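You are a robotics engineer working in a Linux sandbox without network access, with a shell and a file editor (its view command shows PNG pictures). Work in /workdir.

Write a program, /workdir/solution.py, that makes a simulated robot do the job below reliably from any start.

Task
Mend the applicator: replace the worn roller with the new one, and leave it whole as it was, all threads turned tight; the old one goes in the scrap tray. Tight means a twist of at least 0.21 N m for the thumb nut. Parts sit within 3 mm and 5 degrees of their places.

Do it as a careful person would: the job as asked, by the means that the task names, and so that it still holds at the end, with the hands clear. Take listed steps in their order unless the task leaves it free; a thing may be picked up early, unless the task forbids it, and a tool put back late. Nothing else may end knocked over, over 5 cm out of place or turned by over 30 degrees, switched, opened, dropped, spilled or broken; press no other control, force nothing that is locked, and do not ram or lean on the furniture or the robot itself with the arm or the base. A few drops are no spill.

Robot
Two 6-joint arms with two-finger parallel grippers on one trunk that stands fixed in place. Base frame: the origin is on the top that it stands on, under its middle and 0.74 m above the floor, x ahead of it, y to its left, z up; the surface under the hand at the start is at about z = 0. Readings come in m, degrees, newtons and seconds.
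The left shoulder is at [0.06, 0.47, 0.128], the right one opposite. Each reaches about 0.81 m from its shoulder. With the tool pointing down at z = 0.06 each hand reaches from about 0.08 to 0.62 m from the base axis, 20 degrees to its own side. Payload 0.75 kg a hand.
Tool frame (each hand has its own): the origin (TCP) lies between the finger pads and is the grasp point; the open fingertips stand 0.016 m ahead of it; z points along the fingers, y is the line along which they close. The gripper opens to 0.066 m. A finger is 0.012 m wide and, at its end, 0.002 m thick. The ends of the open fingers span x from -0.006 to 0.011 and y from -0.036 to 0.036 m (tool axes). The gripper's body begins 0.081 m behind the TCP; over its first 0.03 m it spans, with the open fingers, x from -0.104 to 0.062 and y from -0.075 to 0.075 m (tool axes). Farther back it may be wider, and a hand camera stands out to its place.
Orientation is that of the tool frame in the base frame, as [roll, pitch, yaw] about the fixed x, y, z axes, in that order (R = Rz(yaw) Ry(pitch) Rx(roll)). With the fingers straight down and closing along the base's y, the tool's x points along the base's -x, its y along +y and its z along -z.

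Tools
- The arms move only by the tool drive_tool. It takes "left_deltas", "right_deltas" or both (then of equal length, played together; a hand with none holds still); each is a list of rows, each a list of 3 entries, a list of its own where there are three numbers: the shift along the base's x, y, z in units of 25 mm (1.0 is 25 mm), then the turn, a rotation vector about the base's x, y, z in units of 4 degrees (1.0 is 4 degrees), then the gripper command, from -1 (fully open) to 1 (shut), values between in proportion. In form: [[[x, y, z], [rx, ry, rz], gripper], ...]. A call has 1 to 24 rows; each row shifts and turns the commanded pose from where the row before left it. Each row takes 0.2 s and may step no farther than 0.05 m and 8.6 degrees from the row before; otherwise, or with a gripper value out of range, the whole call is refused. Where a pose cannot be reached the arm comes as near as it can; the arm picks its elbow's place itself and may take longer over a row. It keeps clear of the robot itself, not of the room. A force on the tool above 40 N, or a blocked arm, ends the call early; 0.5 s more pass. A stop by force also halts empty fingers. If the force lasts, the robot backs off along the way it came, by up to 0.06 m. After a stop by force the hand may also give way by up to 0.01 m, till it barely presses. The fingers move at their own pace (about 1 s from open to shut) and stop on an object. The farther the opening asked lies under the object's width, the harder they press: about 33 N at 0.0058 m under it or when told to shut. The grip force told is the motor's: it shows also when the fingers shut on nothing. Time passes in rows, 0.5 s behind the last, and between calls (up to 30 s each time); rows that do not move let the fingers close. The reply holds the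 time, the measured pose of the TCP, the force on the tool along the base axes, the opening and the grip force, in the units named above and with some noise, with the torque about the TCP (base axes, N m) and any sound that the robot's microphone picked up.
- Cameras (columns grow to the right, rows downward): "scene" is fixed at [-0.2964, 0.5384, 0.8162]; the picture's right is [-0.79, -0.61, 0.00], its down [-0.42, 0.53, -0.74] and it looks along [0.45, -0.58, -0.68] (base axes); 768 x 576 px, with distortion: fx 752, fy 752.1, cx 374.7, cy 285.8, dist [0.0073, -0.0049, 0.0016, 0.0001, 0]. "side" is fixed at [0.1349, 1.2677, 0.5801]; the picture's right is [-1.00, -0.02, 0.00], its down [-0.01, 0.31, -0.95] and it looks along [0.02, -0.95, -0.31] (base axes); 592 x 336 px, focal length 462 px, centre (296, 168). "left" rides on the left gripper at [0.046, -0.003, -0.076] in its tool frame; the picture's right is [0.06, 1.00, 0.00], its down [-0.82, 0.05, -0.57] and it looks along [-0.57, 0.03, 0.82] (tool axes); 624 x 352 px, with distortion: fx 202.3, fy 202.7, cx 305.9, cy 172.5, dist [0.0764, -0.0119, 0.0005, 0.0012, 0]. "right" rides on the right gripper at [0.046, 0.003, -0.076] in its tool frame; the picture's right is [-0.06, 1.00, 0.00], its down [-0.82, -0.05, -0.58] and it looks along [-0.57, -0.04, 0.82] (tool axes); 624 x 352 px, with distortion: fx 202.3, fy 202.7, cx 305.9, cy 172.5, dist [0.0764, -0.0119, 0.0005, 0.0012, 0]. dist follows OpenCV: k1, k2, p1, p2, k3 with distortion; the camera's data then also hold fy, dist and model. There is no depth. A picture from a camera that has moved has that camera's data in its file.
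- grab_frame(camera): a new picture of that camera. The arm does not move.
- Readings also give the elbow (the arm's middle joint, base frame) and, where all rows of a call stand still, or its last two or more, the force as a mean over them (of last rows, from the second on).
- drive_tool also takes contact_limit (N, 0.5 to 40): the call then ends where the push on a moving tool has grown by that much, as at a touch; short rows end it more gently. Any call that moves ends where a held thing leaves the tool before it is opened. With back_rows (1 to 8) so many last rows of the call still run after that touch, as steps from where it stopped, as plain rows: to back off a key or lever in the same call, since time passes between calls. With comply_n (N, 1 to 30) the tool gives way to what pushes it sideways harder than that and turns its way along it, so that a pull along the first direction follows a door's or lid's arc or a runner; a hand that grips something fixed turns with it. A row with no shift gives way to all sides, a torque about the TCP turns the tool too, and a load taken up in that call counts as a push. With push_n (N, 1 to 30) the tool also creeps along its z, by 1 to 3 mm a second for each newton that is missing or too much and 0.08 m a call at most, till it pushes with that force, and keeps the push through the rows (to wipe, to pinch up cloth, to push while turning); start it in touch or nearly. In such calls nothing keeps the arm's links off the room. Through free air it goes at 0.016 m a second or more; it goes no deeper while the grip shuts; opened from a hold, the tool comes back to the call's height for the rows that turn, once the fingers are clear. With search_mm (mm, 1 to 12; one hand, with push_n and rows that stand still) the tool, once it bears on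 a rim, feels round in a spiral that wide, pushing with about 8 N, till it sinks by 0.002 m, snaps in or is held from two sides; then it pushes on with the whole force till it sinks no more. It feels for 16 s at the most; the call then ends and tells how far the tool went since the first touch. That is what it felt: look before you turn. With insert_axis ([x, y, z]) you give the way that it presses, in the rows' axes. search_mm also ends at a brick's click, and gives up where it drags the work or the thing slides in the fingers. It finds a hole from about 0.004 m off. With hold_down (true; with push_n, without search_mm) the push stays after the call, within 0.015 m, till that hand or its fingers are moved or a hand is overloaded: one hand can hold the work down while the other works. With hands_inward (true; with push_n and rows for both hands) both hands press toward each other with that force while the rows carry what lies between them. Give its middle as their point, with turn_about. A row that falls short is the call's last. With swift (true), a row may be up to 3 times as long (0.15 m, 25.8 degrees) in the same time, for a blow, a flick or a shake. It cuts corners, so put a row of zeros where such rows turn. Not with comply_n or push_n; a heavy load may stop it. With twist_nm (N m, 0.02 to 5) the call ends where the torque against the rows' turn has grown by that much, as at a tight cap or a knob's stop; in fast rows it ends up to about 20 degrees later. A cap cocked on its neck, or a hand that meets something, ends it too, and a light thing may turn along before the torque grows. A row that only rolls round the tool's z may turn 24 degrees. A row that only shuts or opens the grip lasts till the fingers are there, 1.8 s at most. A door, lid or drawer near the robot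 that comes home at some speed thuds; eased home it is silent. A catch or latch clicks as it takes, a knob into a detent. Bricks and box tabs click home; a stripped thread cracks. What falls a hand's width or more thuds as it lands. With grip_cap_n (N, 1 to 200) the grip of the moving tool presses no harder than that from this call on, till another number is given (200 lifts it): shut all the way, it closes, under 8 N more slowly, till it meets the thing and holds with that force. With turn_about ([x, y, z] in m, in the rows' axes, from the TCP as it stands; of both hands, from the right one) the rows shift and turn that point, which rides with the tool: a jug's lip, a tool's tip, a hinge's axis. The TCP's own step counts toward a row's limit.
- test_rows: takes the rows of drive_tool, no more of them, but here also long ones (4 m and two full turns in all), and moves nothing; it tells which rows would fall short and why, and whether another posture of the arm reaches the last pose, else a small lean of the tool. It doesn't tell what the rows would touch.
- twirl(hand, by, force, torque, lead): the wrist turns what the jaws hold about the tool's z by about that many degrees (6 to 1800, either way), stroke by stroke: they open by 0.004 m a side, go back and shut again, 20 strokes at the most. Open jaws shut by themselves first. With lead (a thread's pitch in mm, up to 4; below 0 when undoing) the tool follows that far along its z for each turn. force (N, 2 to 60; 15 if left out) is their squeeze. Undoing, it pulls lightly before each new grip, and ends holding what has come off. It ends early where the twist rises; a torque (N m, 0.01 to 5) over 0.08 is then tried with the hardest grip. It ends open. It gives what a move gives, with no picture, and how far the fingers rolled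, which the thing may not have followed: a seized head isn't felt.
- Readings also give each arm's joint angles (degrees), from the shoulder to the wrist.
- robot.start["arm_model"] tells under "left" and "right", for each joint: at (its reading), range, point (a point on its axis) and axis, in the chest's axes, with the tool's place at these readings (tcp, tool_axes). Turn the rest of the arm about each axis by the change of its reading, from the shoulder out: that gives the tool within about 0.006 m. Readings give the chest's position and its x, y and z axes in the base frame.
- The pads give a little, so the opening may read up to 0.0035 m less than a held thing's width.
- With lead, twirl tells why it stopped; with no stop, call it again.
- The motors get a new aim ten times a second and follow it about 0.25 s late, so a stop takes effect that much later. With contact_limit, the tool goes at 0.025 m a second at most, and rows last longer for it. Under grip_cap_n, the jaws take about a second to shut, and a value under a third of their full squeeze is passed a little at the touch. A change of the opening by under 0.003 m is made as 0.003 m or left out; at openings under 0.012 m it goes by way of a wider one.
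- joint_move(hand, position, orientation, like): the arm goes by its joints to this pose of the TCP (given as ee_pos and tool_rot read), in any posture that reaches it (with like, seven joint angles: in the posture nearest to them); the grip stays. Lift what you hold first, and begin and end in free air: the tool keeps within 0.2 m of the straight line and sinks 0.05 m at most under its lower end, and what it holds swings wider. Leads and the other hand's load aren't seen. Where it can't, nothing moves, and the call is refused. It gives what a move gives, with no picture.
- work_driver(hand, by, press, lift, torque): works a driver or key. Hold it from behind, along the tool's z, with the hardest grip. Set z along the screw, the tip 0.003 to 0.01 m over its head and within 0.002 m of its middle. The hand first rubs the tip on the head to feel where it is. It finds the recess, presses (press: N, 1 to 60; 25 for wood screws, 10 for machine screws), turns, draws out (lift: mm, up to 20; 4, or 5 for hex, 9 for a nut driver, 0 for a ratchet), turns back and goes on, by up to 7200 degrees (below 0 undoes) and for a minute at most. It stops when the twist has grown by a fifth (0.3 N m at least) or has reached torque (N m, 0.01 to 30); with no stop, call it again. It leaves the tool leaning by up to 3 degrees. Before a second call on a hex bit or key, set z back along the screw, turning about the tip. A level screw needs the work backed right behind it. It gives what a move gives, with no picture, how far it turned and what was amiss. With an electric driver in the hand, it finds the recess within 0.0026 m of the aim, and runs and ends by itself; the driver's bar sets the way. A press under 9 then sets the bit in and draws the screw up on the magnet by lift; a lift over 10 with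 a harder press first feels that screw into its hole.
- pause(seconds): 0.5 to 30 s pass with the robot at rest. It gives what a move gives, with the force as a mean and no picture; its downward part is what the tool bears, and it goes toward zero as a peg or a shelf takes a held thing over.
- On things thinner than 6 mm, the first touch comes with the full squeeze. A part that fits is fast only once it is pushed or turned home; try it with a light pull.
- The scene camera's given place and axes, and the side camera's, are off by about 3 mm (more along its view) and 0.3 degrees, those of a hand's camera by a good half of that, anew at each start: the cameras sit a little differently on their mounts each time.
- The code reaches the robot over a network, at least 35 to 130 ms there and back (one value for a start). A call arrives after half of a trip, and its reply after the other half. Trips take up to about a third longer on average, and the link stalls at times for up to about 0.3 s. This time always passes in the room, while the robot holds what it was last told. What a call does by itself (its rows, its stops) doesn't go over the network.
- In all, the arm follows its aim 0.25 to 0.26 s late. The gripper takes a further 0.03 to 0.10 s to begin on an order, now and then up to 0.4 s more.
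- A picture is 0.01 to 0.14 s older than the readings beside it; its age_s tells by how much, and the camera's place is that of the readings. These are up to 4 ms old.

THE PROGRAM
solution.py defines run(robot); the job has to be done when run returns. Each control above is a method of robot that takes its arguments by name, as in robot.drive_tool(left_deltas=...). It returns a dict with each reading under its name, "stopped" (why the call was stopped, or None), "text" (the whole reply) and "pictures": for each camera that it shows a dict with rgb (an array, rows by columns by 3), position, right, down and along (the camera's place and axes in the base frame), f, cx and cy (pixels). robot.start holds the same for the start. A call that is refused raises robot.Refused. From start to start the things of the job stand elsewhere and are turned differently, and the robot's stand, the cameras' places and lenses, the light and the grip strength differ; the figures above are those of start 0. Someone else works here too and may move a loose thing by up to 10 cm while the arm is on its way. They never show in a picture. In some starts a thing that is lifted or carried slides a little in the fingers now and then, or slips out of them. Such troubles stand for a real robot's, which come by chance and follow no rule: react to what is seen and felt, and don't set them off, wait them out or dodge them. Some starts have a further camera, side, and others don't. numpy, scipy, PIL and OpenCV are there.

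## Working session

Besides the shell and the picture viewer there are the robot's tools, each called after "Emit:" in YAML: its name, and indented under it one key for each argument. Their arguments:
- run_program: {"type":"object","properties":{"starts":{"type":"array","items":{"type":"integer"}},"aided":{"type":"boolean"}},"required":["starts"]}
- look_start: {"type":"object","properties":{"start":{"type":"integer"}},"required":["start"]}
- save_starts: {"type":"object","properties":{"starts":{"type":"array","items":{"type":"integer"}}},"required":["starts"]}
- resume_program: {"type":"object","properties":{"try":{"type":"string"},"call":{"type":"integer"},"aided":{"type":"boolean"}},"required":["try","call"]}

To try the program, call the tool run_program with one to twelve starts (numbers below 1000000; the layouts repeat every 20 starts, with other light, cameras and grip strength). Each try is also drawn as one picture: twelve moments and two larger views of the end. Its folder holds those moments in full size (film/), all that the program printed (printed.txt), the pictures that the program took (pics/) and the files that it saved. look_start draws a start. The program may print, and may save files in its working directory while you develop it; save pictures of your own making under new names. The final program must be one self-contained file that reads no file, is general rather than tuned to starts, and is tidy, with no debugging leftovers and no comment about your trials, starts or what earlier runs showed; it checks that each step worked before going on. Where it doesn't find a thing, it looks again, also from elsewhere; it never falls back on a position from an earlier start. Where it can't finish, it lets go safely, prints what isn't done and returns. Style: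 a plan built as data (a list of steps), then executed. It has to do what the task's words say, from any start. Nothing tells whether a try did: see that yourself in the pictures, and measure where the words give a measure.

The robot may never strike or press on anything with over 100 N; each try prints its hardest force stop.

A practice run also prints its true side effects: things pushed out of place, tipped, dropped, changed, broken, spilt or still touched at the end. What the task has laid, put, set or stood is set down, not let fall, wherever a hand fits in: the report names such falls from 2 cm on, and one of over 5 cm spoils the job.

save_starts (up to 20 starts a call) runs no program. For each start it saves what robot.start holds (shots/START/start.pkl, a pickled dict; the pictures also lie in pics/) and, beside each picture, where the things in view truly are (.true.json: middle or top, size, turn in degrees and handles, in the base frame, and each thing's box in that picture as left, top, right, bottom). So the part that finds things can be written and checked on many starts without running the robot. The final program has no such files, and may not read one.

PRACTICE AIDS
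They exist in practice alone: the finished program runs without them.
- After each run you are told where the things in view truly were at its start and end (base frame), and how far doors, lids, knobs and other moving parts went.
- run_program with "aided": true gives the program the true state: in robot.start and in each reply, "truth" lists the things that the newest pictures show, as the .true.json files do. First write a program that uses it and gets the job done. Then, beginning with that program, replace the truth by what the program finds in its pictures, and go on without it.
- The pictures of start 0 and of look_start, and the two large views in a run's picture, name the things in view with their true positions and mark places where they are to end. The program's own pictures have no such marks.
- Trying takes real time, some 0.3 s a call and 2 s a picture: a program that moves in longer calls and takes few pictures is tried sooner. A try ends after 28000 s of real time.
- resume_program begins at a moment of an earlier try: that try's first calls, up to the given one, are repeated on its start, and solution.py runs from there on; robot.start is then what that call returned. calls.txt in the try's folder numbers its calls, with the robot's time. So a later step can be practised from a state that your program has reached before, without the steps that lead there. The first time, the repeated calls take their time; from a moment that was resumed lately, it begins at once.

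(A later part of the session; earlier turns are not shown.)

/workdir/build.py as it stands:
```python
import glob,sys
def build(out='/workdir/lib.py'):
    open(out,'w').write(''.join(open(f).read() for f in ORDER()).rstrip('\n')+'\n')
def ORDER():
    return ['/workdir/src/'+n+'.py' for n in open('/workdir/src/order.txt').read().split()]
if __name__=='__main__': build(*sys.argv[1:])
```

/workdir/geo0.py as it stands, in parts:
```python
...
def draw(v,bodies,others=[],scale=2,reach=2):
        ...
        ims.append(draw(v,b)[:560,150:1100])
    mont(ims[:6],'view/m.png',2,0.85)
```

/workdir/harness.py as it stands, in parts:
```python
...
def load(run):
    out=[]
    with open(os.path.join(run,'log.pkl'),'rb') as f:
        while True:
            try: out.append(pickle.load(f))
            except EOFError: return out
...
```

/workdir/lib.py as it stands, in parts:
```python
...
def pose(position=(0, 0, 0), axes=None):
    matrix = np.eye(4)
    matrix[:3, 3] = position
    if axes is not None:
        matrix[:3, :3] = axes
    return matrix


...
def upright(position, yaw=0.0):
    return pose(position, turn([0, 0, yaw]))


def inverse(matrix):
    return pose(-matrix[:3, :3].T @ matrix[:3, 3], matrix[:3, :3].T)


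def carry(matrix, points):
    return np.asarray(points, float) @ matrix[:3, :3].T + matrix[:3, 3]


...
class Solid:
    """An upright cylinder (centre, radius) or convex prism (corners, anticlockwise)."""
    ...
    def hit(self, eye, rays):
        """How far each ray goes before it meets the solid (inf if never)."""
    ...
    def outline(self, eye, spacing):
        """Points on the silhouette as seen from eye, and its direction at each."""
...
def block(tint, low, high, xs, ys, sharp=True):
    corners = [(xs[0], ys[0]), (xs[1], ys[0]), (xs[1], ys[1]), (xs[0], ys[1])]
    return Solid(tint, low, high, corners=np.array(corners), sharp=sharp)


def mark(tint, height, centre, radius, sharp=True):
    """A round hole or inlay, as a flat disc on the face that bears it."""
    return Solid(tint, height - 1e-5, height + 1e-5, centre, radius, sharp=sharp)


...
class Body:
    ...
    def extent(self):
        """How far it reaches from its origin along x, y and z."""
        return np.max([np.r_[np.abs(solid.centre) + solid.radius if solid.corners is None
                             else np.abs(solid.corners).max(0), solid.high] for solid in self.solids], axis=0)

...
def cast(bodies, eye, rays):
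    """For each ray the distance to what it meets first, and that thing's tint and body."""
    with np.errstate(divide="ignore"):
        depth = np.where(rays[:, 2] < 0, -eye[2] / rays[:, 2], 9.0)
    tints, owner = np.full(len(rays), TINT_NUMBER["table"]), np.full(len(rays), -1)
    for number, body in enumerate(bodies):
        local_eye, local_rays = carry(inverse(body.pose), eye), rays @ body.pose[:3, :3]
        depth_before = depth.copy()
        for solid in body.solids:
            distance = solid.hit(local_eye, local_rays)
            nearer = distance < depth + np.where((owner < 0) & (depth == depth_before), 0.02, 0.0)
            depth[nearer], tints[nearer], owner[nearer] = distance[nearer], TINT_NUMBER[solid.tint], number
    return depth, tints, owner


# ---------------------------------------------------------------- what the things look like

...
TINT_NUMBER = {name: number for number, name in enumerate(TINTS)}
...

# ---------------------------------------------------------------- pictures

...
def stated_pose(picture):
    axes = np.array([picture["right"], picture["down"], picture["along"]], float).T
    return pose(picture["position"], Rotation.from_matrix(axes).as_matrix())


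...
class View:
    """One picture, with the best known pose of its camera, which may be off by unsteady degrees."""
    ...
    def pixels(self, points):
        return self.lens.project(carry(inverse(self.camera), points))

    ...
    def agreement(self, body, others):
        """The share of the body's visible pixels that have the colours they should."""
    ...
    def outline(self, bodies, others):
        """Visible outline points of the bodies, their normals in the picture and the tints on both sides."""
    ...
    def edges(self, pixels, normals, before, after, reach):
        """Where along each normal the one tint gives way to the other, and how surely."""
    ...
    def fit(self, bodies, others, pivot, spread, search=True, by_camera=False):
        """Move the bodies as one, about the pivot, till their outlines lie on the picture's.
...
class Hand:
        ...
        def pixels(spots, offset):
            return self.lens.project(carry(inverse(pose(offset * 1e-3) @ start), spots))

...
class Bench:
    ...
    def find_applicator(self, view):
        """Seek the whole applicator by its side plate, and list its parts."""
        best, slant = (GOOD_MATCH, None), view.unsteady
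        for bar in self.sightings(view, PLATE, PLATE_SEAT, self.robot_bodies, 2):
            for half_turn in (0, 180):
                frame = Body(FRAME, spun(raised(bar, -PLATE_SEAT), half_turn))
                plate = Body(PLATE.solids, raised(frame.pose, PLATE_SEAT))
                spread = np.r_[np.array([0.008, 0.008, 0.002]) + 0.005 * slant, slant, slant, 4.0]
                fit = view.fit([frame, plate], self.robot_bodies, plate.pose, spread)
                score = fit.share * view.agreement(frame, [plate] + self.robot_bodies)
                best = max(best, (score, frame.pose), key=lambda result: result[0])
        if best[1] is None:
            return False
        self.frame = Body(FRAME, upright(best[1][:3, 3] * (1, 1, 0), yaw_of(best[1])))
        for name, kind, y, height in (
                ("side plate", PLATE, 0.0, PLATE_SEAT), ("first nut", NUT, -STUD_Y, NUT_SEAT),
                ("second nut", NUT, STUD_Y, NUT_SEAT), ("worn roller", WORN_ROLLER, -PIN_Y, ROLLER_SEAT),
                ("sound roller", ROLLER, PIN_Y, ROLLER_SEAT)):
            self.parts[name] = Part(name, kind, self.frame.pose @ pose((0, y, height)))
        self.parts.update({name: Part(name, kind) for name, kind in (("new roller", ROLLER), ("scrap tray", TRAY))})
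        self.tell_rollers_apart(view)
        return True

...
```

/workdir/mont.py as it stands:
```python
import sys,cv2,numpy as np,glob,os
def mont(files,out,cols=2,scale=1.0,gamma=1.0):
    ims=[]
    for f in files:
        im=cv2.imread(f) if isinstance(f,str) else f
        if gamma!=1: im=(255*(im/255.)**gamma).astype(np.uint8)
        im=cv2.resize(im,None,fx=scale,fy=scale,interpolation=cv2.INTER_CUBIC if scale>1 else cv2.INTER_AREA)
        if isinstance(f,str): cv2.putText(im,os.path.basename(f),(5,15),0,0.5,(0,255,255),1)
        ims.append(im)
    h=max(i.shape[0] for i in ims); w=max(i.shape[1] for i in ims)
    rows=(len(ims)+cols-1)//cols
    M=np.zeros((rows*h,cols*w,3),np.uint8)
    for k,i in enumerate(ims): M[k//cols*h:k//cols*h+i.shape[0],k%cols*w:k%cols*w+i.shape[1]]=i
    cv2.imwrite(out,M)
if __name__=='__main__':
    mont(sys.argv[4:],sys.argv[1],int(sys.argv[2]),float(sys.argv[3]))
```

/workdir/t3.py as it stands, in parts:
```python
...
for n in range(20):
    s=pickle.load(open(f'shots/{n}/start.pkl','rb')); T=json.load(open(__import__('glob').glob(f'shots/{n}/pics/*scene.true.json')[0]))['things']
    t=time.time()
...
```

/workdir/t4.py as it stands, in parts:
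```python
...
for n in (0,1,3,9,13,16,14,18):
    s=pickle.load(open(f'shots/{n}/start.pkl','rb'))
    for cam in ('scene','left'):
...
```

View /workdir/view/z0.png

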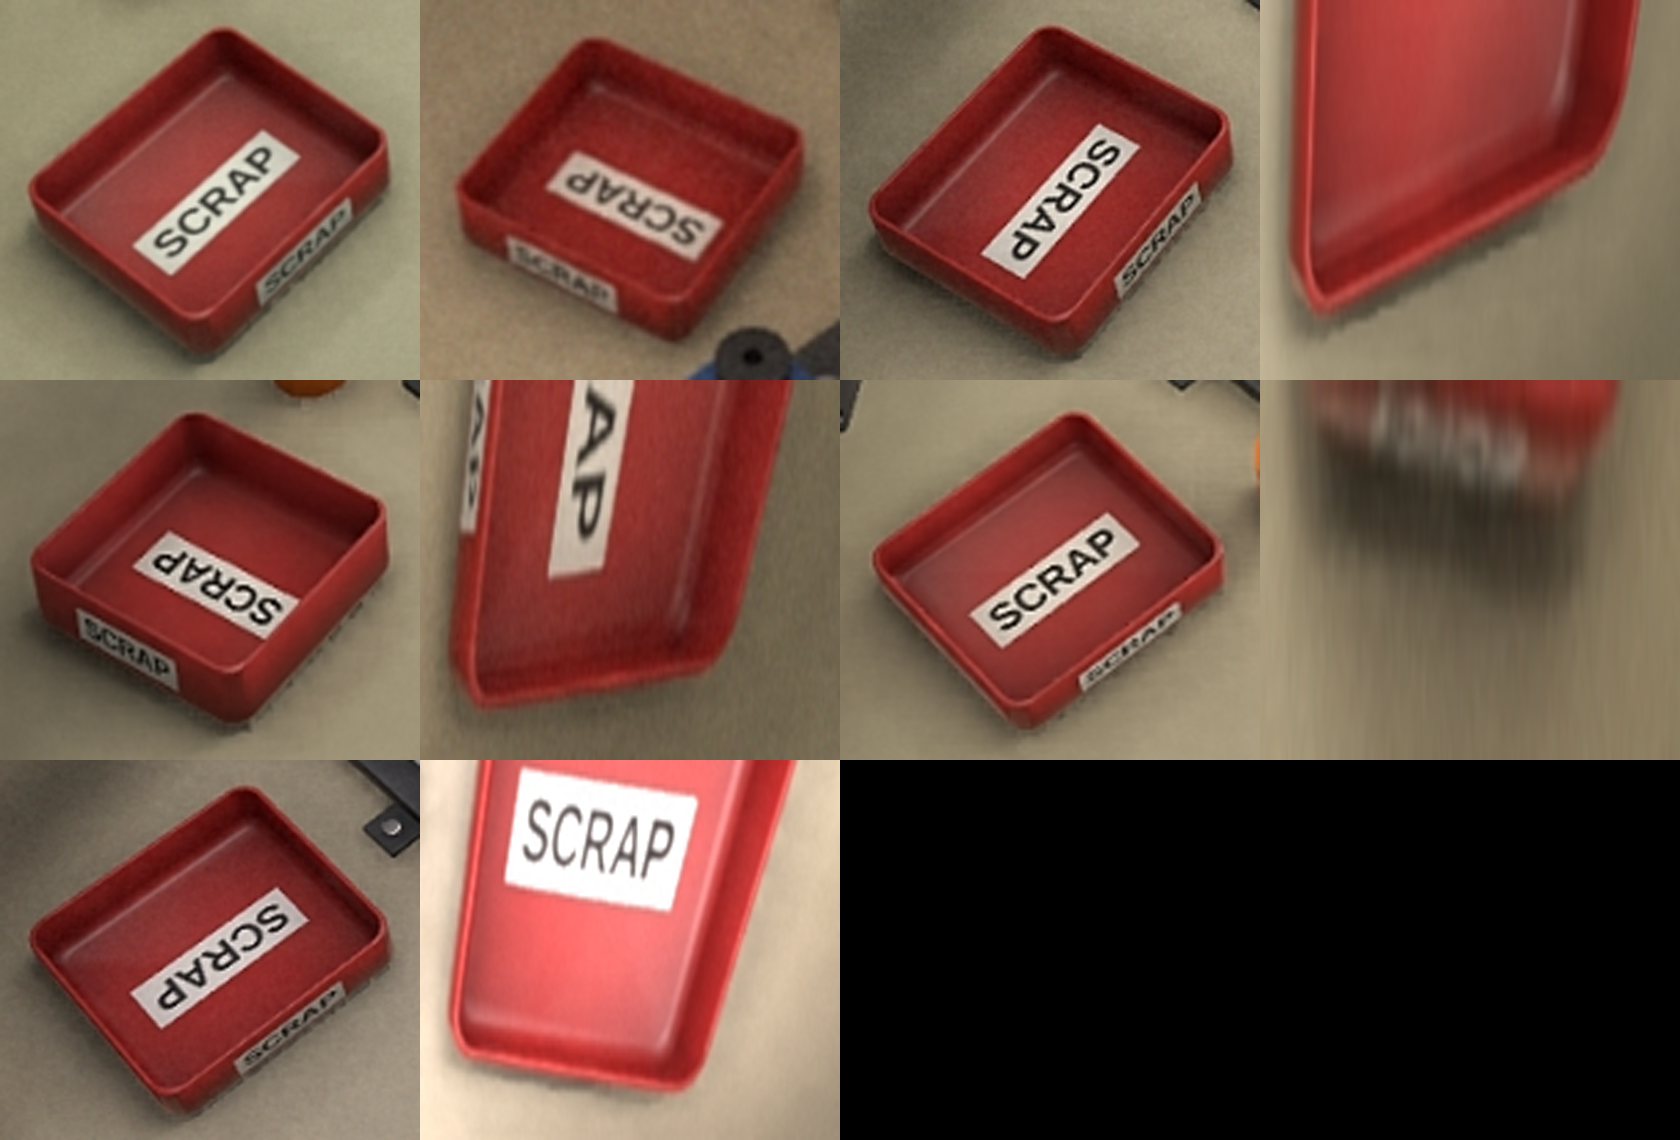

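```bash
cd /workdir && python3 - <<'E'
p='src/b_geom.py'; s=open(p).read()
s=s.replace('''def mark(tint''','''def octagon(x, y, cut):
    """The corners of a rectangle with the given half sides, whose own corners are cut off."""
    half = np.array([(x, y - cut), (x - cut, y), (cut - x, y), (-x, y - cut)])
    return np.vstack([half, -half])


def ring(tint, low, high, outer, inner):
    return [Solid(tint, low, high, corners=np.array([outer[n - 1], outer[n], inner[n], inner[n - 1]]))
            for n in range(len(outer))]


def mark(tint''')
old=s[s.index('    for number, body in enumerate(bodies):'):]
new='''    for number, body in enumerate(bodies):
        local_eye, local_rays = carry(inverse(body.pose), eye), rays @ body.pose[:3, :3]
        x, y, z = body.extent()
        box = block("table", -0.001, z + 0.001, (-x, x), (-y, y))
        near = np.flatnonzero(np.isfinite(box.hit(local_eye, local_rays)) | (box.distance(local_eye) <= 0))
        for solid in body.solids:
            distance = solid.hit(local_eye, local_rays[near])
            first = (distance < depth[near]) | (np.isfinite(distance) & (owner[near] < 0))
            depth[near[first]], tints[near[first]], owner[near[first]] = distance[first], TINT_NUMBER[solid.tint], number
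    return depth, tints, owner
'''
s=s.replace(old,new)
open(p,'w').write(s)
E
python3 build.py
cat > t5.py <<'E'
from lib import *
import pickle,json,glob
from scipy.optimize import least_squares
from geo0 import draw
from mont import mont
def model(p):
    bx,by,bc,rx,ry,rc,lx,ly=p
    inner=octagon(0.05,0.055,0.005)
    return [Solid('red',0,0.004,corners=inner,sharp=False),*ring('red',0,0.031,octagon(bx,by,bc),inner),*ring('red',0.031,0.035,octagon(rx,ry,rc),inner),block('white',0.004,0.0042,(-lx,lx),(-ly,ly))]
p=np.array([.055,.06,.008,.06,.065,.008,.0125,.042])
V=[]
for n in range(20):
    if n in (14,18): continue
    s=pickle.load(open(f'shots/{n}/start.pkl','rb'))
    T=json.load(open(glob.glob(f'shots/{n}/pics/*scene.true.json')[0]))['things']
    x=[x for x in T if x['name']=='scrap tray' and 'centre' in x][0]
    pic=s['pictures']['scene']; V.append((View(pic,stated_pose(pic)),upright((*x['centre'][:2],0),x['yaw']+90)))
def cost(p,first=False):
    tot=0
    for k,(v,P) in enumerate(V):
        b=Body(model(p),P); f=v.fit([b],[],P,(.007,.007,0,0,0,1),search=first); 
        if first: V[k]=(v,b.pose)
        pts,nn,a,c=v.outline([b],[]); px=v.pixels(pts); fo,sc=v.edges(px,nn,a,c,2.5)
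        d=np.linalg.norm(fo-px,axis=1); tot+=np.mean(np.exp(-.5*(d/.6)**2)*(sc>.08))
    return tot/len(V)
best=cost(p,True); print(best)
for step in (.002,.001,.0005):
    for i in range(8):
        for sg in (1,-1):
            moved=False
            while True:
                q=p.copy(); q[i]+=sg*step*(2 if i in(2,5) else 1); c=cost(q)
                if c>best and q[0]>.0505 and q[1]>.0555 and q[i]>0: p,best,moved=q,c,True
                else: break
            if moved: break
    print(step,p,best,flush=True)
ims=[]
for v,P in V[:8]:
    b=Body(model(p),P); f=v.fit([b],[],P,(.007,.007,0,0,0,1)); print(f.edges,f.share,v.agreement(b,[]))
    c=v.pixels(P[:3,3]).astype(int)*3; ims.append(draw(v,[b],scale=3)[max(c[1]-230,0):c[1]+170,max(c[0]-220,0):c[0]+220])
mont(ims,'view/m.png',4,1)
E
time python3 t5.py
```

```text
0.5676634172135235
0.002 [0.061  0.06   0.004  0.058  0.065  0.008  0.0125 0.044 ] 0.6521284893567612
0.001 [0.061  0.06   0.004  0.059  0.065  0.008  0.0135 0.044 ] 0.6689865959222346
0.0005 [0.0605 0.06   0.004  0.0585 0.0645 0.007  0.013  0.0435] 0.7035568928025097
235 0.8703703703703703 0.8646034816247582
234 0.8447653429602888 0.8654761904761905
262 0.8397435897435898 0.9006329113924051
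249 0.8989169675090253 0.8651399491094147
247 0.8821428571428571 0.8268190018039687
231 0.7674418604651163 0.9054696789536266
243 0.8181818181818182 0.8856065367693274
199 0.7653846153846153 0.8417099942229925
real	1m17.273s
user	1m19.433s
sys	0m0.660s
```

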